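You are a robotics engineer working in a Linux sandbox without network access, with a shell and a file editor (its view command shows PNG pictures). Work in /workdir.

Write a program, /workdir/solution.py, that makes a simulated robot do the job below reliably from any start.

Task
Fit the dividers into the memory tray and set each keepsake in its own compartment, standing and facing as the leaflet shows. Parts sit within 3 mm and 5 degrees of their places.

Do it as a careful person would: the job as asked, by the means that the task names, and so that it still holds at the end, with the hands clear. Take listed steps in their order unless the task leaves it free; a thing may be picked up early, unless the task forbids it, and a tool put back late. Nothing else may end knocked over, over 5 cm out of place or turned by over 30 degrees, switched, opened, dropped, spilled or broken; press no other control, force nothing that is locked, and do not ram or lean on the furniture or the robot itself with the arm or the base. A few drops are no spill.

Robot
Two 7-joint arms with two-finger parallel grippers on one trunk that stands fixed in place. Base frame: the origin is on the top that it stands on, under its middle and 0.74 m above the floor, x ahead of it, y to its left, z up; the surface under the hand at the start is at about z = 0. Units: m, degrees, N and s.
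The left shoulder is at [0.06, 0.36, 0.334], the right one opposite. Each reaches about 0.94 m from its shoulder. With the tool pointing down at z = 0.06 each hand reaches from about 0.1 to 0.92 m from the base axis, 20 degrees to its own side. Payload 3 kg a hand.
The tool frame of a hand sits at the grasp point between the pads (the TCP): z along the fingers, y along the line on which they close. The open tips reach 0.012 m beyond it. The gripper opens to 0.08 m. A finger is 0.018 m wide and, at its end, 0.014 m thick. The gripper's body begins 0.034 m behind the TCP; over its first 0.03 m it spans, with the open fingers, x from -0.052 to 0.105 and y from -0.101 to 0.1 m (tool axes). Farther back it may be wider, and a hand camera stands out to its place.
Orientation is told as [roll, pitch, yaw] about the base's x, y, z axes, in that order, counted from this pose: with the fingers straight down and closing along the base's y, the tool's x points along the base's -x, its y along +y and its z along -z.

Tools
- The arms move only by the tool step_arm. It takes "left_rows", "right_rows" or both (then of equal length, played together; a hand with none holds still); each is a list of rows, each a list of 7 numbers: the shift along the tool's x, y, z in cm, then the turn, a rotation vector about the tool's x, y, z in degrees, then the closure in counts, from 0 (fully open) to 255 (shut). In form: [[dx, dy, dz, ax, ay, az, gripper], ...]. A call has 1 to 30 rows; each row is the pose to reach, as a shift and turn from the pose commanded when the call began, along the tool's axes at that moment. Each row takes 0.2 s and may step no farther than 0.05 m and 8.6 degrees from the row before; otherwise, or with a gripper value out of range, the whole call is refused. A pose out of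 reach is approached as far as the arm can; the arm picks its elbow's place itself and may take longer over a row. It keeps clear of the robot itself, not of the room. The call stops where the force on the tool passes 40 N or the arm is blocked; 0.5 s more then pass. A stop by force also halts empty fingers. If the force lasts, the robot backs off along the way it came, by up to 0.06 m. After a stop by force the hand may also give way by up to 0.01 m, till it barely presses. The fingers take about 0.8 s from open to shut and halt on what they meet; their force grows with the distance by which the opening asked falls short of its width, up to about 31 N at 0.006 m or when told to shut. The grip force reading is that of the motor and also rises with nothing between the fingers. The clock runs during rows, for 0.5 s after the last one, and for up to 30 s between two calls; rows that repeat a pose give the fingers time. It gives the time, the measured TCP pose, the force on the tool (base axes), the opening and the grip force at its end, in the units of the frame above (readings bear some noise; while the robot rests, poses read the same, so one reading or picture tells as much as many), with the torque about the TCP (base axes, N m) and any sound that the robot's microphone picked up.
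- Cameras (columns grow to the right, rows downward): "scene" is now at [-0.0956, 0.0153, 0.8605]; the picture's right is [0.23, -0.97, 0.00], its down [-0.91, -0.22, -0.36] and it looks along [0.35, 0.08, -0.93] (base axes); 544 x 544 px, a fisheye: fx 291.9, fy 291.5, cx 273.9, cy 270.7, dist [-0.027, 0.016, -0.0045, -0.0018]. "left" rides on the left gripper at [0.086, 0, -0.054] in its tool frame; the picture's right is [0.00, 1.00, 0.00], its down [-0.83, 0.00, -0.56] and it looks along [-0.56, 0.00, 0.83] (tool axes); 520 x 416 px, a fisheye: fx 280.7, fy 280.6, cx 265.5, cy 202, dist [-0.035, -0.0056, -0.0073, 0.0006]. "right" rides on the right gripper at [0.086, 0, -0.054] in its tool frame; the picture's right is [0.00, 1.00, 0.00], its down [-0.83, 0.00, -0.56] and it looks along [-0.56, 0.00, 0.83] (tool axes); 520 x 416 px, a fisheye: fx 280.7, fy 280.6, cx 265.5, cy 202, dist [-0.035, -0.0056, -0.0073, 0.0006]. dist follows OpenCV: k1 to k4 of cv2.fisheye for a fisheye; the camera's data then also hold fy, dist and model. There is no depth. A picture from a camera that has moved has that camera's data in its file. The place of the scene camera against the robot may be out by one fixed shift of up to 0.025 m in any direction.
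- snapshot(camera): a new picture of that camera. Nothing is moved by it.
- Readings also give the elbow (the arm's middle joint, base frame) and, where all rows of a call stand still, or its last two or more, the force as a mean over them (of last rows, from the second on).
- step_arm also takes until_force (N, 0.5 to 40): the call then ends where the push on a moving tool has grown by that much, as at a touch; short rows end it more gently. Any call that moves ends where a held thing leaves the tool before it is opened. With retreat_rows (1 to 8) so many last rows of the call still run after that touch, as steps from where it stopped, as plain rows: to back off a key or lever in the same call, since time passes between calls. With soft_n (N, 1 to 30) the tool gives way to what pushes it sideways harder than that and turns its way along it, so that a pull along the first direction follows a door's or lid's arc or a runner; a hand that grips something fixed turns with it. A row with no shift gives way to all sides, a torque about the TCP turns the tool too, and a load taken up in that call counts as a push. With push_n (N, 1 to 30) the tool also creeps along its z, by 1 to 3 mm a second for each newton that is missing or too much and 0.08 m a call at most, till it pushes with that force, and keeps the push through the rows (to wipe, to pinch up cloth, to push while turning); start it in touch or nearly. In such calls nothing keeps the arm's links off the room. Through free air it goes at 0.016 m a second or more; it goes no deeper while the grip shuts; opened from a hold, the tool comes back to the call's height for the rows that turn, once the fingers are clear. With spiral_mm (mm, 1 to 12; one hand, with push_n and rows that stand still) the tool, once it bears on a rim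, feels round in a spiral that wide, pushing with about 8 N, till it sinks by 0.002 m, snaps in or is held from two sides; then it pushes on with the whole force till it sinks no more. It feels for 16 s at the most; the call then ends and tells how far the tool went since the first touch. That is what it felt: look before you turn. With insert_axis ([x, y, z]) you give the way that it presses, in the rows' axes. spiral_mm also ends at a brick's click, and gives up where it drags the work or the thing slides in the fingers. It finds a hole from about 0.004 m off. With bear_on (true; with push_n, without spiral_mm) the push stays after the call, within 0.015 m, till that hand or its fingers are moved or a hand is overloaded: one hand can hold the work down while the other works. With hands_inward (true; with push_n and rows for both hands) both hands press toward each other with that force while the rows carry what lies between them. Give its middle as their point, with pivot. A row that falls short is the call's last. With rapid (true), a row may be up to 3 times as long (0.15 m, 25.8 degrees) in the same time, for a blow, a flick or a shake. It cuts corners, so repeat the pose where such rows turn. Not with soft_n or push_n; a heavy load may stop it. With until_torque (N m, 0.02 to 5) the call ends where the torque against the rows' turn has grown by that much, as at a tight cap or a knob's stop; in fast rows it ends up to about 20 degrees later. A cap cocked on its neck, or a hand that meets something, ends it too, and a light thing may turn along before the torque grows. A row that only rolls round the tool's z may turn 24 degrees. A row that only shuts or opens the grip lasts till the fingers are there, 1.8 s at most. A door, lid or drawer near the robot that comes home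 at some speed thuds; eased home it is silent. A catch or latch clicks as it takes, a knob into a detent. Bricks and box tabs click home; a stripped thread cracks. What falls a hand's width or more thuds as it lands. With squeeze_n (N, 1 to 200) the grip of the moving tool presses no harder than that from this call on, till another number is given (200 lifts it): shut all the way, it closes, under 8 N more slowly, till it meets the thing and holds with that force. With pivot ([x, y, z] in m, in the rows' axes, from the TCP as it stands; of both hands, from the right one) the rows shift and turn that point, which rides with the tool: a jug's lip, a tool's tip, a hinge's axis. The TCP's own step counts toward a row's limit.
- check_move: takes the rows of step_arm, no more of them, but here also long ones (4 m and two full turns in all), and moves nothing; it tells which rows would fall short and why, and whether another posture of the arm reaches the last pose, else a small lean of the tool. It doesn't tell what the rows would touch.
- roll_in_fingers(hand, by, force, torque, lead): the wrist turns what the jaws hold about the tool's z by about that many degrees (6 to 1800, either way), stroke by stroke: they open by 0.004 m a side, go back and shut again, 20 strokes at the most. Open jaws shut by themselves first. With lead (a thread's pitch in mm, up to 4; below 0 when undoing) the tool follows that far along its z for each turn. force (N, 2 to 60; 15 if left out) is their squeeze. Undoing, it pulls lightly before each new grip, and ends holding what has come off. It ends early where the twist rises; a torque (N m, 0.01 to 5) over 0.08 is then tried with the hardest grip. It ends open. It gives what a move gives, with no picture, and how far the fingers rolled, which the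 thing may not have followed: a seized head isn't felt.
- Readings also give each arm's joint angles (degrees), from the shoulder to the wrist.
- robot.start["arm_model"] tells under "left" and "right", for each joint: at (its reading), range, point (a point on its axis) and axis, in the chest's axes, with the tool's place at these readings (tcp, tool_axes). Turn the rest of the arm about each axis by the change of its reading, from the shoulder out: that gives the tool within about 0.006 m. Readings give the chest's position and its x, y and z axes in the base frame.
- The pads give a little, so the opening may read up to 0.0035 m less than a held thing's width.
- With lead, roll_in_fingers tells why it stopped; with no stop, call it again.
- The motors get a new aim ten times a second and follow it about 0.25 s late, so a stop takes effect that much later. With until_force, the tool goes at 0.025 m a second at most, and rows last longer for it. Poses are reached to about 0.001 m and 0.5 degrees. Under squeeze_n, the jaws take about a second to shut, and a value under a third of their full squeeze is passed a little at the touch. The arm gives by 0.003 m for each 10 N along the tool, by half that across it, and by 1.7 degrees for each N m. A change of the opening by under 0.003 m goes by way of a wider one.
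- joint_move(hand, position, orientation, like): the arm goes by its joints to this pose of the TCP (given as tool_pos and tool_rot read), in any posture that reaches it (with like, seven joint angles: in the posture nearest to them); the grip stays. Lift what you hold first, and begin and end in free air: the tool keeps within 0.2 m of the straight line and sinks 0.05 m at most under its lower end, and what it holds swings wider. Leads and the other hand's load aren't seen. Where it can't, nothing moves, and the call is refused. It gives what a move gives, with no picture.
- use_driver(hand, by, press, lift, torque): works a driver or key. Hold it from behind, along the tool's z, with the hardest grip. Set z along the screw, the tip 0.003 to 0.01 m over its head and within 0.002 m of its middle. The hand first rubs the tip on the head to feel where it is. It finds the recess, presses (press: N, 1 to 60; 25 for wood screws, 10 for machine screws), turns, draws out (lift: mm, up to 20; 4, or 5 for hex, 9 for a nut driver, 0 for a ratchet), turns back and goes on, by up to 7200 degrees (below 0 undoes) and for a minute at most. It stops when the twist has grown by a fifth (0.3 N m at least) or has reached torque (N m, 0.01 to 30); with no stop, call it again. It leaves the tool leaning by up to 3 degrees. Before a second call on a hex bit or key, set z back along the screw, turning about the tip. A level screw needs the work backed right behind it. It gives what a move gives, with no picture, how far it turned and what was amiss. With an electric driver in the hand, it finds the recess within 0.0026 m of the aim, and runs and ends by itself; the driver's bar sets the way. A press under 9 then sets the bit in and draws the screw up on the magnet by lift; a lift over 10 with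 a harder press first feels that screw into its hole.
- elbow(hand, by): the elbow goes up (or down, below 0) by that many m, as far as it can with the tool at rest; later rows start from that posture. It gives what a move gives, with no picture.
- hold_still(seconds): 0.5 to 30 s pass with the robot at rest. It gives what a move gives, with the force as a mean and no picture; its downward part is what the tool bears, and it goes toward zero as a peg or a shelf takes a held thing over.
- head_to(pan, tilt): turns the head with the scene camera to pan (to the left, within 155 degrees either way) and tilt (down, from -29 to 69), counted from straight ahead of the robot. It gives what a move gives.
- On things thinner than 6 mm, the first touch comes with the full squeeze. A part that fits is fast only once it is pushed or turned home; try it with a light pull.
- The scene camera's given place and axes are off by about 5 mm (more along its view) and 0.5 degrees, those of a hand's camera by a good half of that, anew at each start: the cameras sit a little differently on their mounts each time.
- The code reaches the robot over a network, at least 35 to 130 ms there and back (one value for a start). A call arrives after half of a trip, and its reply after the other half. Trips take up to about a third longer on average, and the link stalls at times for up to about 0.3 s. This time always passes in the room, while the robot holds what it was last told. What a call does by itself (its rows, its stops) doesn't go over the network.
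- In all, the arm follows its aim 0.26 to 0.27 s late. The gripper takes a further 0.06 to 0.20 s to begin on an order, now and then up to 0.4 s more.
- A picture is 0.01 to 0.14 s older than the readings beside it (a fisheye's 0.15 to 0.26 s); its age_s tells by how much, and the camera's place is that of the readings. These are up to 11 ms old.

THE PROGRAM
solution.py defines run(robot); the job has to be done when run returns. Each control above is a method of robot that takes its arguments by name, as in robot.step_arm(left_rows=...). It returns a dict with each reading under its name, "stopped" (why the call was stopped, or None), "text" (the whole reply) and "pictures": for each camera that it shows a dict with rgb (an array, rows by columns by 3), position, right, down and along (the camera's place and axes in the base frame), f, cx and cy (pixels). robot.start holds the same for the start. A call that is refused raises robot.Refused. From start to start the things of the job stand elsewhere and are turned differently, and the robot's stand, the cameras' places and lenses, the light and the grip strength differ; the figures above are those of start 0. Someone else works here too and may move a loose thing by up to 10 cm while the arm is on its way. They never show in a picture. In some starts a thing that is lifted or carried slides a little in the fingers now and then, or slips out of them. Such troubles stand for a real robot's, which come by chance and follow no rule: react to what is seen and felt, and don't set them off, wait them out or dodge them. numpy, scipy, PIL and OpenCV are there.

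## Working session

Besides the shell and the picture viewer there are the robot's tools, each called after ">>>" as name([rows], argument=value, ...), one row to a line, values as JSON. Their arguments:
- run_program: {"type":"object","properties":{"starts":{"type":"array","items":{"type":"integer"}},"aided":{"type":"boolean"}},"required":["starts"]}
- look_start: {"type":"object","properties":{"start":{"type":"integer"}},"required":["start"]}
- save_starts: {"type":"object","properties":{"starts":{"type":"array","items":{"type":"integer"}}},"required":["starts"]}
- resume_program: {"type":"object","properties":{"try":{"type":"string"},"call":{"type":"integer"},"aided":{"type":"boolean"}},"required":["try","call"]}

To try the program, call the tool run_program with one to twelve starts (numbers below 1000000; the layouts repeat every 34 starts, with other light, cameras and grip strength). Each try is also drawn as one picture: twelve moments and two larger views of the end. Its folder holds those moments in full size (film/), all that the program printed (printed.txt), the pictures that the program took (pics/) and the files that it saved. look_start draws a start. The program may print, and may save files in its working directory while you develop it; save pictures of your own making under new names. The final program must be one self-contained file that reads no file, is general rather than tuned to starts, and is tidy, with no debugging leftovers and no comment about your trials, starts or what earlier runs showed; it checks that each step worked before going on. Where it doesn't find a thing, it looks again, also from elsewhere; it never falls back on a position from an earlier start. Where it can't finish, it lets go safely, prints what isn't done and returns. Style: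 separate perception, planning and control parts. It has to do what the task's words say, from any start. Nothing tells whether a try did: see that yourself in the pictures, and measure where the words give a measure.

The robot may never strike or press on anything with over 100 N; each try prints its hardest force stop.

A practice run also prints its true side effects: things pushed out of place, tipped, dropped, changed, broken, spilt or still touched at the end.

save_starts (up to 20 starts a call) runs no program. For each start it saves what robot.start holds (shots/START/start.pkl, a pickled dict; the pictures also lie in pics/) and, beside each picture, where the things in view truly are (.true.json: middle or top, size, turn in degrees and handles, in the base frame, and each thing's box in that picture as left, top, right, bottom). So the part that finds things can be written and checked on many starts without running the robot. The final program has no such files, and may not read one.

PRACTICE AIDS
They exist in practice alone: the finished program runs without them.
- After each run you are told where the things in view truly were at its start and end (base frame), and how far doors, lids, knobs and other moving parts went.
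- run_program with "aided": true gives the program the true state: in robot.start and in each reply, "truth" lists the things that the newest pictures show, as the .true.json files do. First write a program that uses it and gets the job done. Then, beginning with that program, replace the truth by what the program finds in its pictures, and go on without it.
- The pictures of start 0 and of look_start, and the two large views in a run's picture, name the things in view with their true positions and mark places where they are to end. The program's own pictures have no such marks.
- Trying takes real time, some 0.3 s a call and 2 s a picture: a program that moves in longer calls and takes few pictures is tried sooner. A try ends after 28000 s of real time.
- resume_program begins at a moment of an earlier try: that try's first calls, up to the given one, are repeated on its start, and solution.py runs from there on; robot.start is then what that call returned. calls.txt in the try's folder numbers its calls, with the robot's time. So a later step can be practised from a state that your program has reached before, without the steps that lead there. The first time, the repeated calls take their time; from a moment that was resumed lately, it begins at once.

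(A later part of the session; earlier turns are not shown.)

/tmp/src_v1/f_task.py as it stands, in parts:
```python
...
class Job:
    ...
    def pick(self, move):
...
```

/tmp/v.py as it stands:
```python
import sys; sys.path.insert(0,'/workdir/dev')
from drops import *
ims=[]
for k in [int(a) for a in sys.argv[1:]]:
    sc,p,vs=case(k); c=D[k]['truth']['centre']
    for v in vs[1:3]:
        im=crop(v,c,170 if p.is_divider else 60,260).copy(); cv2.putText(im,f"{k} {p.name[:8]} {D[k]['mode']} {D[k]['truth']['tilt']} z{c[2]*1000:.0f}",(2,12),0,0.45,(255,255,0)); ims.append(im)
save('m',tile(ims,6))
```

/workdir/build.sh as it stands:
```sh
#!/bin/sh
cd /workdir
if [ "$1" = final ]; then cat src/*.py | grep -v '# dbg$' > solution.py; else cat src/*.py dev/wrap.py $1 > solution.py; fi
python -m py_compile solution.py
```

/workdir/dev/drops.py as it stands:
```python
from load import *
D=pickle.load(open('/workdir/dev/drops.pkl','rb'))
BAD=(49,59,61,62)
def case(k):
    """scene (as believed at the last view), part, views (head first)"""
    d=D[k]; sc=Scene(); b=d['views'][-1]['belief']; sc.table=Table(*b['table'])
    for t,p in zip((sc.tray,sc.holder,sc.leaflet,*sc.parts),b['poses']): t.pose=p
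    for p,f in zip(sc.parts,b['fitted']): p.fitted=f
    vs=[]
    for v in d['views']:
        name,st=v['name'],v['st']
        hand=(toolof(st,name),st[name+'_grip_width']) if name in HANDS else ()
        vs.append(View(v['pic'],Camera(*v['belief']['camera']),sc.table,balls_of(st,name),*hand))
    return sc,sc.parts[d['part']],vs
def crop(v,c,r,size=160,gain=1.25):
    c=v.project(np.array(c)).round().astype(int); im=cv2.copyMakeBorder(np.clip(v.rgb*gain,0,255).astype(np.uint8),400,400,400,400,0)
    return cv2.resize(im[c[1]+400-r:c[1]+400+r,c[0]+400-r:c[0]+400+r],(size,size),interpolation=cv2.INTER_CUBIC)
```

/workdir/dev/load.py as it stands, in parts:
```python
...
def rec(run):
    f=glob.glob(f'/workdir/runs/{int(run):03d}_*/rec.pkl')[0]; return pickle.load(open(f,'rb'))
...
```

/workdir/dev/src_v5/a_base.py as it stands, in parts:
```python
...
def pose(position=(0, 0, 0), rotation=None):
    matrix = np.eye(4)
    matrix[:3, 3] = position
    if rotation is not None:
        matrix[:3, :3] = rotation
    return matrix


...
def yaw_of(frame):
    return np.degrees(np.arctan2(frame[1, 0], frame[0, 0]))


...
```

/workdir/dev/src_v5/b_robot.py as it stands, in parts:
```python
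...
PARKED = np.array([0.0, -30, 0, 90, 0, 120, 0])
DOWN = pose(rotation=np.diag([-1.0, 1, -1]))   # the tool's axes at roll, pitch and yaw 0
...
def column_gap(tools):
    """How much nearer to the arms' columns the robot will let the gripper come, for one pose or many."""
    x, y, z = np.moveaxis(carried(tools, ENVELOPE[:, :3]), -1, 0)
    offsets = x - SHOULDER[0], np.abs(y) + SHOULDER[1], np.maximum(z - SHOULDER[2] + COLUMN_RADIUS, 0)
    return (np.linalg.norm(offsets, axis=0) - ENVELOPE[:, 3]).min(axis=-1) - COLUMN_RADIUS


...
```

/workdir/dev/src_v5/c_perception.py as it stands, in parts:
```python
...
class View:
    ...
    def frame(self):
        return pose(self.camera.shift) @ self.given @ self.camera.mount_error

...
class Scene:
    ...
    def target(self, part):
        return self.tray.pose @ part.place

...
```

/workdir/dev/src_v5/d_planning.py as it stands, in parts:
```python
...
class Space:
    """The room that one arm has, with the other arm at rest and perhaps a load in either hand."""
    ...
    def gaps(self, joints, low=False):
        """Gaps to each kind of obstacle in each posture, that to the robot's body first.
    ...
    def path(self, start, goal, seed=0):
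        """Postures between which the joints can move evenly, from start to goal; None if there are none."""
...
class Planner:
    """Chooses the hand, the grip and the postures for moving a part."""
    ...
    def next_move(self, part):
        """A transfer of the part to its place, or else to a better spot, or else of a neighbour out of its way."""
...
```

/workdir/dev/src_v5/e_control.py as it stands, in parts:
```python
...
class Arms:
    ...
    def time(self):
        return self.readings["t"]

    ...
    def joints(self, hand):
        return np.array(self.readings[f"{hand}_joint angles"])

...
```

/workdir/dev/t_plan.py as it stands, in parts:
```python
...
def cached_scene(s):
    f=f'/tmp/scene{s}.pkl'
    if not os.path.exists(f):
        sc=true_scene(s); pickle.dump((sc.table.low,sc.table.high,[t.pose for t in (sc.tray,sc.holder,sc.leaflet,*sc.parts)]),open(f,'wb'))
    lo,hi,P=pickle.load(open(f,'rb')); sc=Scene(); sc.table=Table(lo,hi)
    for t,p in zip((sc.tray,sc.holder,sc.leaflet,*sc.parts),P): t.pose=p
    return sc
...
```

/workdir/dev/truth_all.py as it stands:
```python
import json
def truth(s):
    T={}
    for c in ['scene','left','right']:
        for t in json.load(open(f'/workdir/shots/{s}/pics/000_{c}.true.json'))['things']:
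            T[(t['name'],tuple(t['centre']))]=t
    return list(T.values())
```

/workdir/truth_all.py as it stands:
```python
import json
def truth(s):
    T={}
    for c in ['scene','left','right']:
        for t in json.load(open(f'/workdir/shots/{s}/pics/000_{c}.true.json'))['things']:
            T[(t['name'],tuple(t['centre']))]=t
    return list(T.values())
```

```bash
cd /workdir && sed -n '/^class Scene/,$p' src/c_perception.py; cat dev/t_plan.py
```

```text
class Scene:
    """Where the things are believed to be, and the ways to find that out from a view."""

    def __init__(self):
        self.table = Table()
        self.tray, self.holder = Thing("tray", TRAY), Thing("holder", HOLDER, 180)
        self.leaflet = Thing("leaflet", LEAFLET)
        self.parts = leaflet_steps()

    def solids(self, *without):
        return [(thing.solid, thing.pose) for thing in (self.tray, self.holder, self.leaflet, *self.parts)
                if thing.pose is not None and thing not in without]

    def target(self, part):
        return self.tray.pose @ part.place

    def misfit(self, part):
        """How far a part is from its place, as a share of what is allowed. A divider can only stand too high."""
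        error = inverse(self.target(part)) @ part.turned_like(part.pose, self.target(part))
        if part.is_divider:
            return (error[2, 3] + abs(error[2, 0]) * part.solid.high[0]) / SHIFT_ALLOWED
        return max(np.linalg.norm(error[:3, 3]) / SHIFT_ALLOWED, abs(yaw_of(error)) / TURN_ALLOWED)

    def in_compartment(self, part):
        return part.pose is not None and part.stands and difference(part.pose, self.target(part))[0] < 0.025

    def contents(self, thing):
        return [part for part in self.parts if part.pose is not None and thing.covers(part.pose[:3, 3])]

    def loose(self):
        """The keepsakes that are not in the tray."""
        return [part for part in self.parts if not part.is_divider and part not in self.contents(self.tray)]

    def shift(self, thing, frame):
        """Moves the tray or the holder, with what is in it."""
        for part in self.contents(thing):
            part.pose = frame @ inverse(thing.pose) @ part.pose
        thing.pose = frame

    def in_sight(self, view, points):
        """Which of these points on the table the view shows well."""
        pixels = view.project(points)
        depth, _, _ = view.trace(pixels, self.solids(*self.loose()))
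        return (view.usable(pixels) & (depth > np.linalg.norm(points - view.origin, axis=1) - 0.04)
                & (-view.rays(pixels)[:, 2] > 0.5))

    def open_between(self, eye, point):
        """Whether the line of sight is well clear of the robot's stand and the leaflet."""
        line = np.linspace(eye, point + 0.03 * unit(eye - point), 30)
        return min(STAND.distance(line).min(), LEAFLET.distance(apply(inverse(self.leaflet.pose), line)).min()) > 0.008

    def open_points(self):
        """Points all over the mat, where it isn't covered by the robot or the leaflet."""
        points = self.table.points(0.03)
        gaps = [solid.distance(apply(inverse(frame), points + (0, 0, 0.005)))
                for solid, frame in ((LEAFLET, self.leaflet.pose), (STAND, np.eye(4)))]
        return points[np.min(gaps, axis=0) > 0.01]

    def suspects(self, view, part):
        """The spots in a view at which a lost part may lie."""
        under = np.array([*view.origin[:2], 0.02])
        return Patch(view, under, 0, 0.0025, 0.36, self.solids(part)).suspects(part.solid)

    def confirm(self, view, part, reach):
        """Measures a part near where it is believed to be; tells whether it is there."""
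        frame = identify(view, part, part.pose, self.solids(part), reach)
        if frame is not None:
            part.pose = frame
        return frame is not None

    def follow_tray(self, view, *more):
        """Measures the tray afresh; tells whether it is still about there."""
        others = [*self.solids(self.tray), *more]
        frame, share = fit_edges([view], TRAY, self.tray.pose, others, reaches=(4, 2.5, 2))
        if share < 0.7:
            found = sharpen(view, TRAY, search(view, TRAY, [self.tray.pose], others, 0.02).pose, others)
            frame, share = max((frame, share), (found.pose, found.edge_share), key=lambda fit: fit[1])
        print("  tray", (frame[:2, 3] * 1000).round(1), round(yaw_of(frame), 2), round(share, 2))  # dbg
        if share > 0.45:
            self.shift(self.tray, frame)
        return share > 0.45

    def track(self, view, thing):
        """Finds the tray or the holder in a picture from the head, after it may have been moved."""
        others, before = self.solids(thing, *self.contents(thing)), thing.pose
        frames = [thing.pose @ flat_pose(0, 0, yaw) for yaw in range(-45, 46, 3)]
        self.shift(thing, search(view, thing.solid, frames, others, 0.12).pose)
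        frame = sharpen(view, thing.solid, thing.pose, self.solids(thing)).pose
        self.shift(thing, before if np.all(np.less(difference(frame, before), (0.005, 2))) else frame)
        print("  track", thing.name, (frame[:2, 3] * 1000).round(1), round(yaw_of(frame), 1), np.round(difference(frame, before), 4))  # dbg

    def examine(self, view, part):
        """Measures a part that has been put in its place; tells whether it could be made out."""
        solid, others, place = part.solid, self.solids(part), part.turned_like(self.target(part), part.pose)
        spread = SLIDE_IN_SLOTS if part.is_divider else SLIDE_IN_COMPARTMENT
        voted = vote(view, solid, place, others, spread, place)
        frame, share = fit_edges([view], solid, voted, others, spread, place, (3, 2, 2))
        first = share  # dbg
        if part.is_divider:
            home, home_share = fit_edges([view], solid, place, others, PLAY_IN_SLOTS, place, (2, 2))
            if home_share > share - 0.12:
                frame, share = home, home_share
        elif share < 0.78:
            found = seek(view, part, place, others, 0.015)
            if found.edge_share > share + 0.06:
                frame, share = found.pose, found.edge_share
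        error = inverse(self.target(part)) @ part.turned_like(frame, self.target(part))  # dbg
        print("  error", part.name, (error[:3, 3] * 1000).round(1), rotation_vector(error).round(1), round(first, 2), round(share, 2))  # dbg
        if share > 0.6:
            part.pose = frame
        return share > 0.6

    def sweep(self, view, thing, centre, reach, yaws):
        """The best sighting of the thing, standing on the table within reach of a point."""
        others = self.solids(thing)
        sighting = search(view, thing.solid, [flat_pose(*centre[:2], yaw) for yaw in yaws], others, reach)
        x, y, yaw = *sighting.pose[:2, 3], yaw_of(sighting.pose)
        return search(view, thing.solid, [flat_pose(x, y, yaw + more) for more in range(-6, 7, 2)],
                      others, thing.solid.radius / 3)

    def find_furniture(self, view):
        """Finds the mat, the tray, the leaflet and the holder in a picture from the head."""
        self.table = view.table = measure_table(view)
        self.tray.pose = self.leaflet.pose = self.holder.pose = None
        middle = (self.table.low + self.table.high) / 2
        tray = self.sweep(view, self.tray, middle, 0.5, range(0, 360, 8))
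        self.tray.pose = sharpen(view, TRAY, tray.pose, self.solids()).pose
        back = self.table.high[0] - LEAFLET.high[1]
        self.leaflet.pose = max((self.sweep(view, self.leaflet, (back, y), 0.1, (-100, -90, -80))
                                 for y in np.arange(self.table.low[1] + 0.25, self.table.high[1] - 0.1, 0.2)),
                                key=lambda sighting: sighting.evidence).pose
        holder = self.sweep(view, Thing("holder", LOADED_HOLDER), middle, 0.6, range(0, 180, 8))
        self.holder.pose = sharpen(view, LOADED_HOLDER, holder.pose, self.solids()).pose

    def find_dividers(self, view):
        """Tells the long dividers in the holder from the short ones."""
        def length_gain(seat):
            patch = Patch(view, apply(seat, LONG_DIVIDER.centre), 0.05, 0.0028, 0.09, self.solids(*dividers))
            return patch.judge(LONG_DIVIDER, seat).evidence - patch.judge(SHORT_DIVIDER, seat).evidence

        dividers = [part for part in self.parts if part.is_divider]
        seats = [self.holder.pose @ flat_pose(0, y * MM, 0, GROOVE_FLOOR * MM) for y in GROOVES]
        for divider, seat in zip(dividers, sorted(seats, key=length_gain, reverse=True)):
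            divider.pose = seat

    def apparent_tray(self, view):
        """Where the tray seems to be to a camera that isn't quite where it is believed to be."""
        others = self.solids(self.tray)
        seen = self.sweep(view, self.tray, self.tray.pose[:3, 3], 0.05, [yaw_of(self.tray.pose)]).pose
        seen = vote(view, TRAY, seen, others, SEEMING, pivot=seen[:3, 3])
        return fit_edges([view], TRAY, seen, others, SLIDE_IN_SPACE, reaches=(4, 3, 2))[0]

    def align_hand(self, views):
        """Measures the tray and the mount of a hand's camera from several views; tells whether they agree."""
        apparent = [self.apparent_tray(view) for view in views]
        frame, share = fit_edges(views, TRAY, flat_pose(*apparent[0][:2, 3], yaw_of(apparent[0])),
                                 self.solids(self.tray), reaches=(6, 6, 4, 2.5, 2), apparent=apparent)
        print(len(views), "calibrated", round(share, 2), frame[:2, 3], round(yaw_of(frame), 2), views[0].camera.mount_error[:3, 3] * 1000, rotation_vector(views[0].camera.mount_error))  # dbg
        self.tray.pose = frame
        return share > 0.75

    def align_head(self, view):
        """Corrects the place of the head's camera by the tray, as the hands have measured it."""
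        for _ in range(2):
            view.camera.shift += self.tray.pose[:3, 3] - self.apparent_tray(view)[:3, 3]

    def survey(self, view):
        """Names the spots on the table, and so finds the loose keepsakes that the view shows."""
        def near(frame, point):
            return frame is not None and np.linalg.norm((frame[:3, 3] - point)[:2]) < 0.025

        loose = self.loose()
        others = self.solids(*loose)
        patches = [(spot, Patch(view, spot, 0.034, 0.0019, 0.014, others)) for spot in find_spots(view, others)]
        sightings = [[patch.best(part.solid, [flat_pose(*spot[:2], yaw) for yaw in range(0, part.period, 24)])
                      for part in loose] for spot, patch in patches]
        weights = np.array([sighting.evidence * (sighting.clarity > 0.15) for row in sightings for sighting in row])
        weights = weights.reshape(len(patches), len(loose))
        for row, column in zip(*linear_sum_assignment(weights, maximize=True)):
            part, sighting = loose[column], sightings[row][column]
            frame = sighting.pose if weights[row, column] else None
            if frame is not None and view.tool is not None:
                frame = identify(view, part, frame, others, 0.004) if sighting.visible > 0.6 else None
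            if frame is not None:
                for mistaken in loose:
                    if near(mistaken.pose, frame[:3, 3]):
                        mistaken.pose = None
                part.pose = frame
exec(open('/workdir/dev/load.py').read())
def true_scene(s):
    st=pickle.load(open(f'shots/{s}/start.pkl','rb'))
    sc=Scene(); cam=Camera(); v=View(st['pictures']['scene'],cam,sc.table,balls_of(st))
    sc.table=v.table=measure_table(v); T=truth(s)
    sc.tray.pose=tpose([x for x in T if x['name']=='memory tray'][0]); sc.align_head(v); sc.table=v.table=measure_table(v)
    sc.find_furniture(v); sc.find_dividers(v); sc.survey(v)
    sc.tray.pose=tpose([x for x in T if x['name']=='memory tray'][0])
    for p in sc.parts:
        tt=[x for x in T if x['name']==NAMES[p.name]]
        if tt and not p.is_divider: p.pose=tpose(tt[0])
    return sc
def cached_scene(s):
    f=f'/tmp/scene{s}.pkl'
    if not os.path.exists(f):
        sc=true_scene(s); pickle.dump((sc.table.low,sc.table.high,[t.pose for t in (sc.tray,sc.holder,sc.leaflet,*sc.parts)]),open(f,'wb'))
    lo,hi,P=pickle.load(open(f,'rb')); sc=Scene(); sc.table=Table(lo,hi)
    for t,p in zip((sc.tray,sc.holder,sc.leaflet,*sc.parts),P): t.pose=p
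    return sc
if __name__=='__main__':
  for s in map(int,sys.argv[1:]):
    sc=cached_scene(s); pl=Planner(sc); out=[]; t0=time.time()
    for p in sc.parts:
        if p.pose is None: out.append('?'); continue
        for k in range(4):
            t=time.time(); m=pl.next_move(p); t=time.time()-t
            if m is None: out.append(f'[NONE {p.name} {p.pose[:2,3].round(2)}]'); break
            load=load_of(m.part.solid,inverse(m.hold))
            a=Space(sc,m.hand).path(PARKED,m.pick.joints); b=Space(sc,m.hand,load=load).path(m.pick.joints,m.place.joints)
            ln=np.degrees(np.arcsin(-m.hold[2,0]));out.append(f"{m.hand[0]}{m.cost:.0f}"+(f'/{ln:.0f}' if abs(ln)>1 else '')+(f'w{m.grasp.width*1000:.0f}' if p.name=='boat' else '')+(f'T{t:.0f}' if t>8 else '')+(f'^{m.place.lift*1000:.0f}' if m.place.lift and len(sys.argv)<4 else '')+('' if m.final else f'(stage {m.part.name} {m.part.pose[:2,3].round(2)} {tilt_of(m.hold@DOWN):.0f})')+('' if a and b and len(a)+len(b)==2 else f'<{a and len(a)},{b and len(b)}>'))
            m.part.pose=m.place.frame
            if m.final: break
        p.pose=sc.target(p); p.fitted=True
    print(s,*out,round(time.time()-t0),flush=True)
```

```bash
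cd /workdir && ./build.sh && ls runs | tail -14 && grep -n "sunset" -A4 runs/027_start110/printed.txt | cut -c1-170 | head -80
```

```text
025_start39
026_start37
027_start102
027_start103
027_start104
027_start105
027_start106
027_start107
027_start108
027_start109
027_start110
027_start111
027_start112
027_start113
```

```bash
cd /workdir && export OMP_NUM_THREADS=1 OPENBLAS_NUM_THREADS=1 && python dev/t_plan.py 8 11; cat dev/load.py; cat dev/wrap.py; cat build.sh
```

```text
8 l3 l3 r3 r3 r3 l4^18 r5^19 l2 r2w12 l5^19 l6^19 r3 l2 l11/-30^21<None,None> l4^10 6
11 l5 l8<1,2> r7/15 l7 l5 r6^18 r4^19 r2 r2w12 r5^19 r7^19 l4 r4<1,2> r7/-42(stage sunset photo [0.09 0.  ] 42) r7^18 r4^10 4
import pickle,sys,time,glob,os,json
sys.path.insert(0,'/workdir/dev')
for f in sorted(glob.glob('/workdir/src/*.py')): exec(compile(open(f).read(),f,'exec'))
from cam import save,tile
from truth_all import truth
np.set_printoptions(suppress=True,linewidth=160,precision=4)
SH={'memory tray':TRAY,'long divider':LONG_DIVIDER,'short divider':SHORT_DIVIDER,'beach photo block':BEACH_PHOTO,'yellow star':STAR,'toy lighthouse':LIGHTHOUSE,'toy boat':BOAT,'brass compass':COMPASS,'toy beach hut':HUT,'sand bottle':BOTTLE,'sunset photo block':SUNSET_PHOTO,'toy pail':PAIL,'heart keepsake':HEART,'tray leaflet':LEAFLET,'divider holder':HOLDER}
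SYM={'yellow star':72,'toy lighthouse':1,'toy boat':180,'brass compass':90,'toy beach hut':180,'sand bottle':1,'toy pail':1,'long divider':180,'short divider':180,'divider holder':180}
def tpose(t): return flat_pose(*t['centre'][:2],t['yaw'],t['foot_top_z'][0])
def toolof(st,h): return pose(st[h+'_tool_pos'],Rotation.from_euler('xyz',st[h+'_tool_rot'],degrees=True).as_matrix()@np.diag([-1.,1,-1]))
NOB=np.zeros((0,4))
def overlay(v,items,crop=None,zoom=3,gain=1.3,scene=()):
    im=np.clip(v.rgb*gain,0,255).astype(np.uint8)
    o=np.zeros(2)
    if crop is not None:
        c,r=crop; c=v.project(np.array(c)).round().astype(int); o=c-r
        im=cv2.copyMakeBorder(im,400,400,400,400,0)[max(0,o[1]+400):o[1]+400+2*r,max(0,o[0]+400):o[0]+400+2*r]
        if im.shape[:2]!=(2*r,2*r): im=np.zeros((2*r,2*r,3),np.uint8)
    im=cv2.resize(im,None,fx=zoom,fy=zoom,interpolation=cv2.INTER_CUBIC)
    for k,(s,f) in enumerate(items):
        ol=Outline(v,s,f,list(scene)); P=ol.points[ol.match(f,2)[1]]
        for p in v.project(apply(f,P)): cv2.circle(im,tuple((((p-o+.5)*zoom-.5)*16).astype(int)),11,[(0,255,0),(255,0,255)][k%2],-1,cv2.LINE_AA,4)
    return im
def balls_of(st,own=None): return body_balls({h:st[h+'_joint angles'] for h in HANDS},own)
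def draw(v,items,zoom=2,gain=1.2):
    im=cv2.resize(np.clip(v.rgb*gain,0,255).astype(np.uint8),None,fx=zoom,fy=zoom,interpolation=cv2.INTER_CUBIC)
    for s,f in items:
        for p in v.project(apply(f,s.edge_points)): cv2.circle(im,tuple((((p+.5)*zoom-.5)*16).astype(int)),7,(0,255,0),-1,cv2.LINE_AA,4)
    return im
NAMES={'beach photo':'beach photo block','star':'yellow star','lighthouse':'toy lighthouse','boat':'toy boat','compass':'brass compass','heart':'heart keepsake','beach hut':'toy beach hut','sand bottle':'sand bottle','sunset photo':'sunset photo block','pail':'toy pail','long divider':'long divider','short divider':'short divider','tray':'memory tray','leaflet':'tray leaflet'}
def rec(run):
    f=glob.glob(f'/workdir/runs/{int(run):03d}_*/rec.pkl')[0]; return pickle.load(open(f,'rb'))
def snaps(L): return [i for i,(n,k,r) in enumerate(L) if n=='snapshot']
def at(L,i):
    """scene and view as they were at snapshot i"""
    n,k,r=L[i]; name=k['camera']; sc=Scene(); cam=Camera()
    b=r.get('belief')
    if b:
        sc.table=Table(*b['table']); cam=Camera(*b['camera'])
        for t,p in zip((sc.tray,sc.holder,sc.leaflet,*sc.parts),b['poses']): t.pose=p
        for p,f in zip(sc.parts,b['fitted']): p.fitted=f
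    st={}
    for _,_,q in L[:i+1]:
        if isinstance(q,dict): st.update(q)
    hand=(toolof(st,name),st[name+'_grip_width']) if name in HANDS else ()
    return sc,View(r['pictures'][name],cam,sc.table,balls_of(st,name),*hand)
def pics(L,idx,n=3,name='m',gain=1.2):
    ims=[]
    for i in idx:
        im=np.clip(list(L[i][2]['pictures'].values())[0]['rgb']*gain,0,255).astype(np.uint8)
        im=cv2.resize(im,(520,416)).copy(); cv2.putText(im,str(i),(5,15),0,0.5,(255,255,0)); ims.append(im)
    save(name,tile(ims,n))
def recs(pat):
    return [(os.path.basename(os.path.dirname(f)),pickle.load(open(f,'rb'))) for f in sorted(glob.glob(f'/workdir/runs/{pat}*/rec.pkl'))]
def truth_at(L,i):
    return L[i][2].get('truth') or []
def true_error(part,t,tray):
    """error of a truth entry against the part's place: x,y,z mm in the place's frame, yaw"""
    P=flat_pose(*tray['centre'][:2],tray['yaw'])@part.place
    T=flat_pose(*t['centre'][:2],t['yaw'],t['foot_top_z'][0])@pose((0,-0.0019 if part.name=='star' else 0,0))
    e=inverse(P)@T
    return e[:3,3]*1000,(0 if part.period==ROUND else wrap(yaw_of(e),part.period)),t.get('tilt',0)
def judge(T):
    tray=[t for t in T if t['name']=='memory tray'][0]; out=[]
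    for p in leaflet_steps():
        c=[true_error(p,t,tray) for t in T if t['name']==NAMES[p.name]]
        if not c: out.append(p.name[:7]+' ?'); continue
        e,y,tl=min(c,key=lambda q:np.linalg.norm(q[0]))
        bad=np.hypot(*e[:2])>2.6 or abs(y)>4.4 or abs(e[2])>1.5 or tl>3
        out.append(('!!' if bad else '')+f"{p.name[:7]} {e[0]:.1f},{e[1]:.1f}"+(f",z{e[2]:.0f}" if abs(e[2])>.6 else '')+(f" {y:.0f}°" if abs(y)>.9 else '')+(f" t{tl}" if tl else ''))
    return ' | '.join(out)


import pickle as _pk, time as _tm, traceback as _tb
np.set_printoptions(suppress=True, linewidth=200, precision=4)
_run = run
class _Rec:
    def __init__(s, r):
        s.t0 = _tm.time(); s._r = r; s.start = r.start; s.Refused = r.Refused; s.log = [("start", {}, dict(r.start))]; s.t = {}
    def __getattr__(s, n):
        def f(**k):
            t = _tm.time()
            if t - s.t0 > 2700: raise TimeoutError("dev limit")
            try:
                r = getattr(s._r, n)(**k)
            except s.Refused as e:
                s.log.append((n, k, "refused: " + str(e))); raise
            s.t[n] = s.t.get(n, 0) + _tm.time() - t
            s.log.append((n, k, dict(r))); return r
        return f
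def run(robot):
    import builtins
    rec = _Rec(robot); t = _tm.time(); lines = []
    globals()["print"] = lambda *a: lines.append(f"[{len(rec.log) - 1}] " + " ".join(map(str, a)))
    look = Pilot.look
    def noted(job, name):
        view = look(job, name); sc = job.scene; c = view.camera
        rec.log[-1][2]["belief"] = dict(name=name, table=(sc.table.low, sc.table.high), camera=(c.mount_error.copy(), c.shift.copy(), c.tint.copy()),
            poses=[t.pose for t in (sc.tray, sc.holder, sc.leaflet, *sc.parts)], fitted=[p.fitted for p in sc.parts])
        return view
    Pilot.look = noted
    try:
        _run(rec)
    except Exception:
        lines.append(_tb.format_exc()); builtins.print(lines[-1][-600:])
    _pk.dump(rec.log, open("rec.pkl", "wb")); open("notes.txt", "w").write("\n".join(lines) + "\n")
    builtins.print(lines[-1][-200:], "| real", round(_tm.time() - t), {k: round(v) for k, v in rec.t.items()})
#!/bin/sh
cd /workdir
if [ "$1" = final ]; then cat src/*.py | grep -v '# dbg$' > solution.py; else cat src/*.py dev/wrap.py $1 > solution.py; fi
python -m py_compile solution.py
```

```bash
cd /workdir && grep -n "sunset\|travel" runs/027_start110/notes.txt | cut -c1-170 | head -60
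```

```text
141:[397] sunset photo left 10.3 True 44 [-2.  0. 19.] 15 15 0
142:[400]   see sunset photo [   5.6 -136.4    0. ] 113.71 c3.7 v1.00 e0.97
143:[401] sunset photo: the arm can't reach there
144:[402] sunset photo left 11.0 True 34 [ 0.  4. 19.] 30 30 0
145:[402]    travel: there is no clear way for the left arm
146:[402]    travel: there is no clear way for the left arm
147:[402]    travel: there is no clear way for the left arm
148:[402] sunset photo: there is no clear way for the left arm
149:[402] sunset photo left 13.3 True 34 [ 0.  4. 19.] 30 30 0
150:[402]    travel: there is no clear way for the left arm
151:[402]    travel: there is no clear way for the left arm
152:[402]    travel: there is no clear way for the left arm
153:[402] sunset photo: there is no clear way for the left arm
154:[402] sunset photo right 13.4 True 34 [ 0.  2. 19.] 15 15 0
155:[404]    travel: there is no clear way for the right arm
156:[404]    travel: there is no clear way for the right arm
157:[404]    travel: there is no clear way for the right arm
158:[404] sunset photo: there is no clear way for the right arm
159:[404] sunset photo left 13.7 True 44 [-2.  0. 19.] 15 15 0
160:[408]   see sunset photo [   5.3 -136.3    0. ] 113.64 c3.4 v1.00 e0.88
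161:[409] sunset photo: the arm can't reach there
162:[410] sunset photo right 13.9 True 34 [ 0.  2. 19.] 15 15 0
163:[412]    travel: there is no clear way for the right arm
164:[412]    travel: there is no clear way for the right arm
165:[412]    travel: there is no clear way for the right arm
166:[412] sunset photo: there is no clear way for the right arm
167:[412] sunset photo left 9.0 False 34 [ 0.  7. 19.] 50 50 0
168:[412]    travel: there is no clear way for the left arm
169:[412]    travel: there is no clear way for the left arm
170:[412]    travel: there is no clear way for the left arm
171:[412] sunset photo: there is no clear way for the left arm
172:[412] sunset photo left 9.5 False 34 [ 0.  6. 19.] 42 42 0
173:[412]    travel: there is no clear way for the left arm
174:[412]    travel: there is no clear way for the left arm
175:[412]    travel: there is no clear way for the left arm
176:[412] sunset photo: there is no clear way for the left arm
177:[412] sunset photo left 9.6 False 34 [ 0.  7. 19.] 50 50 0
178:[412]    travel: there is no clear way for the left arm
179:[412]    travel: there is no clear way for the left arm
180:[412]    travel: there is no clear way for the left arm
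181:[412] sunset photo: there is no clear way for the left arm
182:[412] sunset photo left 10.1 False 34 [ 0.  6. 19.] 42 42 0
183:[412]    travel: there is no clear way for the left arm
184:[412]    travel: there is no clear way for the left arm
185:[412]    travel: there is no clear way for the left arm
186:[412] sunset photo: there is no clear way for the left arm
222:[530] Not done: beach photo, star, boat, compass, sand bottle, sunset photo, pail
```

```bash
cd /workdir && grep -n "sunset\|travel" runs/027_start113/notes.txt | cut -c1-170 | head -20; sed -n '/^def identify/,/^class Held/p' src/c_perception.py
```

```text
15:[55]   see sunset photo [83.8 -0.8  0. ] -172.67 c3.6 v1.00 e0.77
207:[542] sunset photo right 6.6 False 44 [-6.  0. 19.] 42 42 0
208:[548]   see sunset photo [83.9 -0.1  0. ] -172.66 c4.1 v1.00 e0.89
209:[551]   see sunset photo [79.1 -4.8  0. ] -172.66 c0.0 v0.00 e0.00
210:[551] sunset photo: it isn't where it was
212:[562]   locate sunset photo [83.7 -0.6  9.6] -172 tilt 0 c3.8 v0.95 e0.84 3
213:[562] sunset photo right 6.6 False 44 [-6.  0. 19.] 42 42 0
214:[566]   see sunset photo [83.7  0.   0. ] -172.86 c4.1 v1.00 e0.90
215:[569]   see sunset photo [78.9 -4.8  0. ] -172.86 c0.0 v0.00 e0.00
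216:[569] sunset photo: it isn't where it was
218:[581]   locate sunset photo [83.7 -0.3  9.6] -172 tilt 0 c3.8 v0.96 e0.85 3
219:[581] sunset photo right 6.6 False 44 [-6.  0. 19.] 42 42 0
220:[585]   see sunset photo [83.8  0.1  0. ] -172.83 c4.1 v1.00 e0.89
221:[588]   see sunset photo [79.   4.9  0. ] -52.83 c0.0 v0.00 e0.00
222:[588] sunset photo: it isn't where it was
224:[599]   locate sunset photo [83.7 -0.5  9.6] -173 tilt 0 c3.9 v0.95 e0.86 3
225:[599] sunset photo right 6.6 False 44 [-6.  0. 19.] 42 42 0
226:[603]   see sunset photo [83.7  0.2  0. ] -172.55 c4.1 v1.00 e0.91
227:[606]   see sunset photo [78.9 -4.6  0. ] -52.55 c0.0 v0.00 e0.00
228:[606] sunset photo: it isn't where it was
def identify(view, thing, frame, scene, reach):
    """The thing's pose, if the view shows it within reach of this one; else None."""
    sighting = seek(view, thing, frame, scene, reach)
    print("  see", thing.name, (sighting.pose[:3, 3] * 1000).round(1), round(yaw_of(sighting.pose), 2), f"c{sighting.clarity:.1f} v{sighting.visible:.2f} e{sighting.edge_share:.2f}")  # dbg
    return sighting.pose if sighting.clarity > 0.3 and sighting.edge_share > 0.5 else None


class Scene:
    """Where the things are believed to be, and the ways to find that out from a view."""

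    def __init__(self):
        self.table = Table()
        self.tray, self.holder = Thing("tray", TRAY), Thing("holder", HOLDER, 180)
        self.leaflet = Thing("leaflet", LEAFLET)
        self.parts = leaflet_steps()

    def solids(self, *without):
        return [(thing.solid, thing.pose) for thing in (self.tray, self.holder, self.leaflet, *self.parts)
                if thing.pose is not None and thing not in without]

    def target(self, part):
        return self.tray.pose @ part.place

    def misfit(self, part):
        """How far a part is from its place, as a share of what is allowed. A divider can only stand too high."""
        error = inverse(self.target(part)) @ part.turned_like(part.pose, self.target(part))
        if part.is_divider:
            return (error[2, 3] + abs(error[2, 0]) * part.solid.high[0]) / SHIFT_ALLOWED
        return max(np.linalg.norm(error[:3, 3]) / SHIFT_ALLOWED, abs(yaw_of(error)) / TURN_ALLOWED)

    def in_compartment(self, part):
        return part.pose is not None and part.stands and difference(part.pose, self.target(part))[0] < 0.025

    def contents(self, thing):
        return [part for part in self.parts if part.pose is not None and thing.covers(part.pose[:3, 3])]

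    def loose(self):
        """The keepsakes that are not in the tray."""
        return [part for part in self.parts if not part.is_divider and part not in self.contents(self.tray)]

    def shift(self, thing, frame):
        """Moves the tray or the holder, with what is in it."""
        for part in self.contents(thing):
            part.pose = frame @ inverse(thing.pose) @ part.pose
        thing.pose = frame

    def in_sight(self, view, points):
        """Which of these points on the table the view shows well."""
        pixels = view.project(points)
        depth, _, _ = view.trace(pixels, self.solids(*self.loose()))
        return (view.usable(pixels) & (depth > np.linalg.norm(points - view.origin, axis=1) - 0.04)
                & (-view.rays(pixels)[:, 2] > 0.5))

    def open_between(self, eye, point):
        """Whether the line of sight is well clear of the robot's stand and the leaflet."""
        line = np.linspace(eye, point + 0.03 * unit(eye - point), 30)
        return min(STAND.distance(line).min(), LEAFLET.distance(apply(inverse(self.leaflet.pose), line)).min()) > 0.008

    def open_points(self):
        """Points all over the mat, where it isn't covered by the robot or the leaflet."""
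        points = self.table.points(0.03)
        gaps = [solid.distance(apply(inverse(frame), points + (0, 0, 0.005)))
                for solid, frame in ((LEAFLET, self.leaflet.pose), (STAND, np.eye(4)))]
        return points[np.min(gaps, axis=0) > 0.01]

    def suspects(self, view, part):
        """The spots in a view at which a lost part may lie."""
        under = np.array([*view.origin[:2], 0.02])
        return Patch(view, under, 0, 0.0025, 0.36, self.solids(part)).suspects(part.solid)

    def confirm(self, view, part, reach):
        """Measures a part near where it is believed to be; tells whether it is there."""
        frame = identify(view, part, part.pose, self.solids(part), reach)
        if frame is not None:
            part.pose = frame
        return frame is not None

    def follow_tray(self, view, *more):
        """Measures the tray afresh; tells whether it is still about there."""
        others = [*self.solids(self.tray), *more]
        frame, share = fit_edges([view], TRAY, self.tray.pose, others, reaches=(4, 2.5, 2))
        if share < 0.7:
            found = sharpen(view, TRAY, search(view, TRAY, [self.tray.pose], others, 0.02).pose, others)
            frame, share = max((frame, share), (found.pose, found.edge_share), key=lambda fit: fit[1])
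        print("  tray", (frame[:2, 3] * 1000).round(1), round(yaw_of(frame), 2), round(share, 2))  # dbg
        if share > 0.45:
            self.shift(self.tray, frame)
        return share > 0.45

    def track(self, view, thing):
        """Finds the tray or the holder in a picture from the head, after it may have been moved."""
        others, before = self.solids(thing, *self.contents(thing)), thing.pose
        frames = [thing.pose @ flat_pose(0, 0, yaw) for yaw in range(-45, 46, 3)]
        self.shift(thing, search(view, thing.solid, frames, others, 0.12).pose)
        frame = sharpen(view, thing.solid, thing.pose, self.solids(thing)).pose
        self.shift(thing, before if np.all(np.less(difference(frame, before), (0.005, 2))) else frame)
        print("  track", thing.name, (frame[:2, 3] * 1000).round(1), round(yaw_of(frame), 1), np.round(difference(frame, before), 4))  # dbg

    def examine(self, view, part):
        """Measures a part that has been put in its place; tells whether it could be made out."""
        solid, others, place = part.solid, self.solids(part), part.turned_like(self.target(part), part.pose)
        spread = SLIDE_IN_SLOTS if part.is_divider else SLIDE_IN_COMPARTMENT
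        voted = vote(view, solid, place, others, spread, place)
        frame, share = fit_edges([view], solid, voted, others, spread, place, (3, 2, 2))
        first = share  # dbg
        if part.is_divider:
            home, home_share = fit_edges([view], solid, place, others, PLAY_IN_SLOTS, place, (2, 2))
            if home_share > share - 0.12:
                frame, share = home, home_share
        elif share < 0.78:
            found = seek(view, part, place, others, 0.015)
            if found.edge_share > share + 0.06:
                frame, share = found.pose, found.edge_share
        error = inverse(self.target(part)) @ part.turned_like(frame, self.target(part))  # dbg
        print("  error", part.name, (error[:3, 3] * 1000).round(1), rotation_vector(error).round(1), round(first, 2), round(share, 2))  # dbg
        if share > 0.6:
            part.pose = frame
        return share > 0.6

    def sweep(self, view, thing, centre, reach, yaws):
        """The best sighting of the thing, standing on the table within reach of a point."""
        others = self.solids(thing)
        sighting = search(view, thing.solid, [flat_pose(*centre[:2], yaw) for yaw in yaws], others, reach)
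        x, y, yaw = *sighting.pose[:2, 3], yaw_of(sighting.pose)
        return search(view, thing.solid, [flat_pose(x, y, yaw + more) for more in range(-6, 7, 2)],
                      others, thing.solid.radius / 3)

    def find_furniture(self, view):
        """Finds the mat, the tray, the leaflet and the holder in a picture from the head."""
        self.table = view.table = measure_table(view)
        self.tray.pose = self.leaflet.pose = self.holder.pose = None
        middle = (self.table.low + self.table.high) / 2
        tray = self.sweep(view, self.tray, middle, 0.5, range(0, 360, 8))
        self.tray.pose = sharpen(view, TRAY, tray.pose, self.solids()).pose
        back = self.table.high[0] - LEAFLET.high[1]
        self.leaflet.pose = max((self.sweep(view, self.leaflet, (back, y), 0.1, (-100, -90, -80))
                                 for y in np.arange(self.table.low[1] + 0.25, self.table.high[1] - 0.1, 0.2)),
                                key=lambda sighting: sighting.evidence).pose
        holder = self.sweep(view, Thing("holder", LOADED_HOLDER), middle, 0.6, range(0, 180, 8))
        self.holder.pose = sharpen(view, LOADED_HOLDER, holder.pose, self.solids()).pose

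    def find_dividers(self, view):
        """Tells the long dividers in the holder from the short ones."""
        def length_gain(seat):
            patch = Patch(view, apply(seat, LONG_DIVIDER.centre), 0.05, 0.0028, 0.09, self.solids(*dividers))
            return patch.judge(LONG_DIVIDER, seat).evidence - patch.judge(SHORT_DIVIDER, seat).evidence

        dividers = [part for part in self.parts if part.is_divider]
        seats = [self.holder.pose @ flat_pose(0, y * MM, 0, GROOVE_FLOOR * MM) for y in GROOVES]
        for divider, seat in zip(dividers, sorted(seats, key=length_gain, reverse=True)):
            divider.pose = seat

    def apparent_tray(self, view):
        """Where the tray seems to be to a camera that isn't quite where it is believed to be."""
        others = self.solids(self.tray)
        seen = self.sweep(view, self.tray, self.tray.pose[:3, 3], 0.05, [yaw_of(self.tray.pose)]).pose
        seen = vote(view, TRAY, seen, others, SEEMING, pivot=seen[:3, 3])
        return fit_edges([view], TRAY, seen, others, SLIDE_IN_SPACE, reaches=(4, 3, 2))[0]

    def align_hand(self, views):
        """Measures the tray and the mount of a hand's camera from several views; tells whether they agree."""
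        apparent = [self.apparent_tray(view) for view in views]
        frame, share = fit_edges(views, TRAY, flat_pose(*apparent[0][:2, 3], yaw_of(apparent[0])),
                                 self.solids(self.tray), reaches=(6, 6, 4, 2.5, 2), apparent=apparent)
        print(len(views), "calibrated", round(share, 2), frame[:2, 3], round(yaw_of(frame), 2), views[0].camera.mount_error[:3, 3] * 1000, rotation_vector(views[0].camera.mount_error))  # dbg
        self.tray.pose = frame
        return share > 0.75

    def align_head(self, view):
        """Corrects the place of the head's camera by the tray, as the hands have measured it."""
        for _ in range(2):
            view.camera.shift += self.tray.pose[:3, 3] - self.apparent_tray(view)[:3, 3]

    def survey(self, view):
        """Names the spots on the table, and so finds the loose keepsakes that the view shows."""
        def near(frame, point):
            return frame is not None and np.linalg.norm((frame[:3, 3] - point)[:2]) < 0.025

        loose = self.loose()
        others = self.solids(*loose)
        patches = [(spot, Patch(view, spot, 0.034, 0.0019, 0.014, others)) for spot in find_spots(view, others)]
        sightings = [[patch.best(part.solid, [flat_pose(*spot[:2], yaw) for yaw in range(0, part.period, 24)])
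                      for part in loose] for spot, patch in patches]
        weights = np.array([sighting.evidence * (sighting.clarity > 0.15) for row in sightings for sighting in row])
        weights = weights.reshape(len(patches), len(loose))
        for row, column in zip(*linear_sum_assignment(weights, maximize=True)):
            part, sighting = loose[column], sightings[row][column]
            frame = sighting.pose if weights[row, column] else None
            if frame is not None and view.tool is not None:
                frame = identify(view, part, frame, others, 0.004) if sighting.visible > 0.6 else None
            if frame is not None:
                for mistaken in loose:
                    if near(mistaken.pose, frame[:3, 3]):
                        mistaken.pose = None
                part.pose = frame
```

```bash
cd /workdir && export OMP_NUM_THREADS=1 OPENBLAS_NUM_THREADS=1 && cat > dev/t_p8.py <<'E'
exec(open('/workdir/dev/t_plan.py').read().split("if __name__")[0])
sc=cached_scene(8); pl=Planner(sc)
for p in sc.parts:
    if p.name=='sunset photo': break
    p.pose=sc.target(p); p.fitted=True
print(p.pose[:3,3], yaw_of(p.pose), sc.table.low, sc.table.high)
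for k in range(8):
    m=pl.next_move(p)
    sp=Space(sc,m.hand); t=time.time(); a=sp.path(PARKED,m.pick.joints)
    print(m.hand,round(m.cost,1),m.final,m.pick.hover[:3,3],round(yaw_of(m.pick.hover@DOWN)),m.pick.joints.round(),a and len(a),round(time.time()-t,1))
    print('   gaps',sp.gaps(m.pick.joints[None])[0].round(3),' line min',sp.gaps(np.linspace(PARKED,m.pick.joints,40)).min(0).round(3), 'col',column_gap(m.pick.frame@m.hold).round(4))
    pl.refused.append((m.hand,m.pick.frame@m.hold))
E
python dev/t_p8.py; for r in runs/01[0-2]_start8 runs/01[0-2]_start42; do grep -h "sunset photo [lr]" $r/notes.txt; done 2>/dev/null; ls runs | grep -E "start(8|42|76)$"
```

```text
[ 0.006 -0.136  0.   ] 113.0 [-0.0465 -0.6134] [0.7795 0.6299]
left 11.0 True [-0.0327 -0.1524  0.094 ] -157 [ -6. -71. 107. 115.  47.  69. -81.] None 1.4
   gaps [0.048 0.203 0.355 0.911 0.02  0.009 0.562 0.022]  line min [-0.061  0.119  0.287  0.911  0.02  -0.056  0.489 -0.006] col 0.0197
left 11.6 True [ 0.0887 -0.1261  0.094 ] -67 [ 59.  22.  26. 129.  -7.  45.  23.] 1 0.0
   gaps [-0.022  0.244  0.378  0.911  0.018  0.03   0.403  0.06 ]  line min [-0.022  0.119  0.241  0.911  0.018  0.03   0.262  0.045] col 0.0492
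right 13.3 True [-0.014  -0.1445  0.094 ] 23 [132.   9.   4. 159. 140. -23. -29.] None 1.6
   gaps [0.034 0.052 0.341 0.911 0.018 0.018 0.548 0.019]  line min [-0.029  0.052  0.267  0.911  0.018 -0.069  0.366  0.019] col 0.0197
left 13.4 True [-0.0327 -0.1524  0.094 ] 23 [ -5. -75. 105. 115.  50.  72.  97.] None 1.4
   gaps [0.048 0.2   0.354 0.911 0.015 0.013 0.568 0.022]  line min [-0.038  0.119  0.287  0.911  0.015 -0.066  0.489  0.002] col 0.0197
left 13.5 True [ 0.0887 -0.1261  0.094 ] 113 [  64.   21.   21.  129.   -4.   45. -159.] 1 0.0
   gaps [-0.022  0.245  0.378  0.911  0.018  0.036  0.403  0.029]  line min [-0.022  0.119  0.2    0.911  0.018  0.036  0.235  0.029] col 0.0016
left 9.5 False [-0.0457 -0.158   0.094 ] -157 [-19. -53. 124. 109.  12.  67. -57.] None 1.6
   gaps [0.041 0.214 0.372 0.911 0.021 0.031 0.581 0.027]  line min [-0.091  0.119  0.287  0.911  0.021 -0.084  0.489 -0.027] col 0.0193
left 10.3 False [-0.0532 -0.1611  0.094 ] -157 [ 73.  54.  50.  97. -61. 103. -11.] None 1.5
   gaps [0.019 0.163 0.423 0.911 0.022 0.009 0.544 0.032]  line min [-0.128  0.119  0.242  0.911  0.022  0.005  0.282 -0.049] col 0.0194
right 12.2 False [-0.0254 -0.1493  0.094 ] 23 [  25.  -43.   98.  157. -137.  -28. -119.] None 1.6
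   gaps [0.038 0.042 0.276 0.911 0.019 0.02  0.56  0.02 ]  line min [-0.004  0.042  0.27   0.911  0.019 -0.068  0.428  0.02 ] col 0.0194
010_start8
011_start8
012_start8
```

```bash
cd /workdir && export OMP_NUM_THREADS=1 OPENBLAS_NUM_THREADS=1 && grep -h -i -A3 "sunset" runs/012_start8/notes.txt runs/012_start8/printed.txt | cut -c1-200 | head -30; cat > /tmp/q.py <<'E'
import pickle
L=pickle.load(open('/workdir/runs/027_start110/rec.pkl','rb'))
for i in (401,409):
    print(L[i][0], L[i][2]['text'][:700])
for i in (399,407):
    print(L[i][0], L[i][2]['left_joint angles'], L[i][2]['right_joint angles'], L[i][2]['left_tool_pos'], L[i][2]['left_tool_rot'])
E
python /tmp/q.py; cd dev; python v.py 027_start110:400,408 2>&1 | tail -1; cat v.py
```

```text
check_move left hand would fall short: row 1, 2, 3, 4 (row 1: the arm would meet the other arm; short by 0.006 m and 0.0 degrees; another posture of the arm reaches the last pose)
check_move left hand would fall short: row 1, 2, 3, 4 (row 1: the arm would meet the other arm; short by 0.027 m and 0.0 degrees; another posture of the arm reaches the last pose)
step_arm [73.3, 19.9, 11.1, 130.0, 3.4, 44.3, 21.5] [0.3, -30.0, -0.1, 90.1, 0.0, 120.0, 0.3] [0.0923, -0.1247, 0.0939] [0.0, 15.1, -60.0]
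step_arm [77.5, 20.1, 7.7, 129.2, 3.1, 45.3, -163.7] [0.2, -30.0, -0.1, 90.1, 0.1, 120.0, 0.3] [0.0886, -0.1261, 0.0942] [0.0, -15.2, 113.6]
2
"""python v.py RUN:a-b RUN:a-b ... : tiles the snapshots in these call ranges"""
from load import *
ims=[]
for arg in sys.argv[1:]:
    run,rs=arg.split(':'); L=pickle.load(open(f'/workdir/runs/{run}/rec.pkl','rb'))
    for r in rs.split(','):
        a,b=(list(map(int,r.split('-')))*2)[:2] if '-' in r else (int(r),)*2
        for i in snaps(L):
            if a<=i<=b:
                im=cv2.resize(np.clip(list(L[i][2]['pictures'].values())[0]['rgb']*1.2,0,255).astype(np.uint8),(520,416)).copy(); cv2.putText(im,run[-3:]+' '+str(i),(5,15),0,0.5,(255,255,0)); ims.append(im)
    del L
save('m',tile(ims[:12],3)); print(len(ims))
```

View /workdir/pics/m.png

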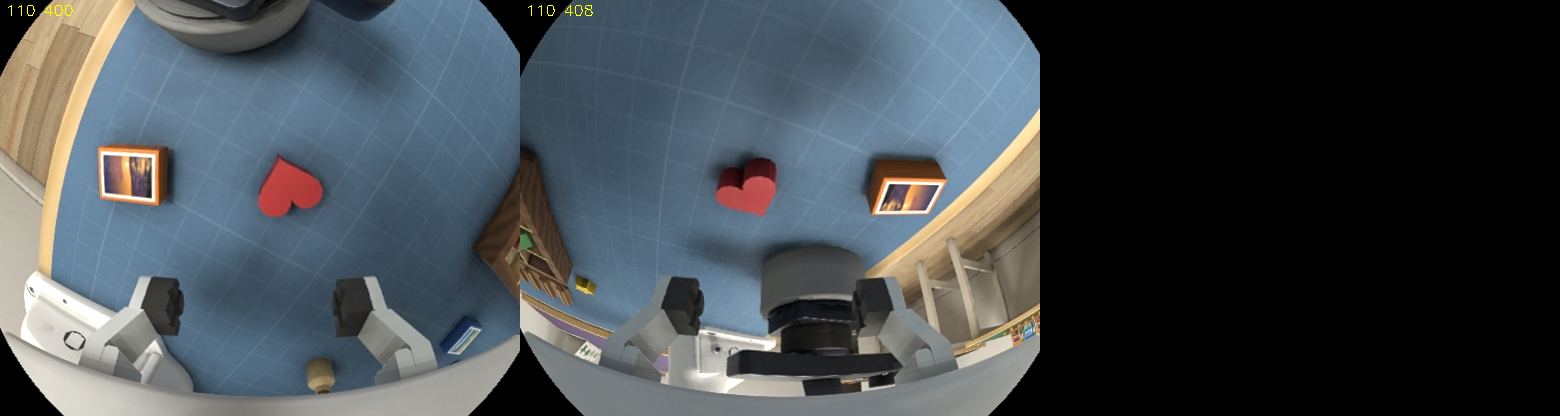

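```bash
cd /workdir && ls runs/012_start8 runs/011_start8; head -c 1500 runs/012_start8/printed.txt; cat runs/012_start8/calls.txt | head -5; ls dev
```

```text
runs/011_start8:
calls.txt
film.png
notes.txt
printed.txt
rec.pkl
solution.py

runs/012_start8:
calls.txt
film.png
notes.txt
printed.txt
rec.pkl
solution.py
[17] done | real 20 {'joint_move': 4, 'step_arm': 8, 'snapshot': 6, 'check_move': 0}
1 1.6 s joint_move
2 3.4 s joint_move
3 5.9 s joint_move
4 8.3 s joint_move
5 9.6 s step_arm
cam.py
drops.py
e1.py
ed.py
kin0.py
load.py
loc0.pkl
loc1.pkl
mk_drops.py
mk_resume.py
n.sh
names.py
paint0.py
percep0.py
src_v1
src_v2
src_v3
src_v4
src_v5
t1.py
t_bias.py
t_body.py
t_body2.py
t_bundle.py
t_cal.py
t_cam.py
t_cell.py
t_div.py
t_drop.py
t_err.py
t_exam.py
t_furn.py
t_hand.py
t_ik.py
t_ins.py
t_loc.py
t_look.py
t_moved.py
t_p8.py
t_paint.py
t_plan.py
t_probe.py
t_regrip.py
t_right.py
t_search.py
t_see.py
t_seq.py
t_shape.py
t_shape2.py
t_slide.py
t_slip.py
t_stat.py
t_surv.py
t_table.py
t_tol.py
t_top.py
t_tray.py
t_wall.py
truth_all.py
v.py
v1.py
wrap.py
x1.py
x10.py
x11.py
x12.py
x13.py
x14.py
x15.py
x16.py
x17.py
x18.py
x2.py
x3.py
x4.py
x5.py
x6.py
x7.py
x8.py
x9.py
xlib.py
```

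```bash
cd /workdir && for r in 010 011 012; do echo == $r; cut -c1-220 runs/${r}_start8/notes.txt | head -24; done
```

```text
== 010
[8] 180 0 [0.08  0.    0.022] the arm would meet the robot's body 0.006 stand -0.038 5 solid -0.014 arm 0.175 10
[11] 90 0 [0.13  0.    0.022] the arm would meet the robot's body 0.004 stand -0.036 10 solid -0.006 arm 0.183 4
[15] 0 0 [0.135 0.    0.022] the arm would meet the robot's body 0.008 stand -0.038 4 solid -0.014 arm 0.191 6
[19] 135 0 [0.085 0.    0.022] the arm would meet the robot's body 0.006 stand -0.031 9 solid -0.014 arm 0.186 10
[22] 180 25 [0.125 0.    0.022] the arm would meet the robot's body 0.008 stand -0.028 0 solid -0.02 arm 0.181 10
[26] 0 -30 [0.18  0.    0.022] the arm would meet the robot's body 0.003 stand -0.013 4 solid -0.007 arm 0.194 6
[31] -45 -40 [0.145 0.    0.022] the arm would meet the robot's body 0.005 stand -0.028 1 solid -0.028 arm 0.218 6
[36] -90 0 [0.13  0.    0.022] the arm would meet the robot's body 0.005 stand -0.036 6 solid -0.006 arm 0.237 5
[36] no posture 90 25
[36] no posture 0 0
[39] -90 0 [ 0.105 -0.214  0.022] the arm would meet the robot's body 0.006 stand 0.029 6 solid 0.031 arm 0.027 5
[43] 90 0 [ 0.123 -0.164  0.022] the arm would meet the robot's body 0.004 stand 0.029 4 solid 0.039 arm 0.03 4
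[47] 0 0 [ 0.121 -0.17   0.022] the arm would meet the robot's body 0.004 stand 0.029 6 solid 0.031 arm 0.03 6
[50] -45 0 [ 0.117 -0.181  0.022] the arm would meet the robot's body 0.006 stand 0.029 6 solid 0.031 arm 0.027 6
[50] no posture 90 -25
== 011
[24] done
== 012
[9] reach True
[10] [0.0686 0.001  0.1401] [ 0.5   0.8   0.2  -0.02 -0.02 -0.01]
[12] reach True
[13] False [0.0692 0.0009 0.1054] [ 0.    0.4  -0.1   0.08  0.01  0.01]
[17] done
```

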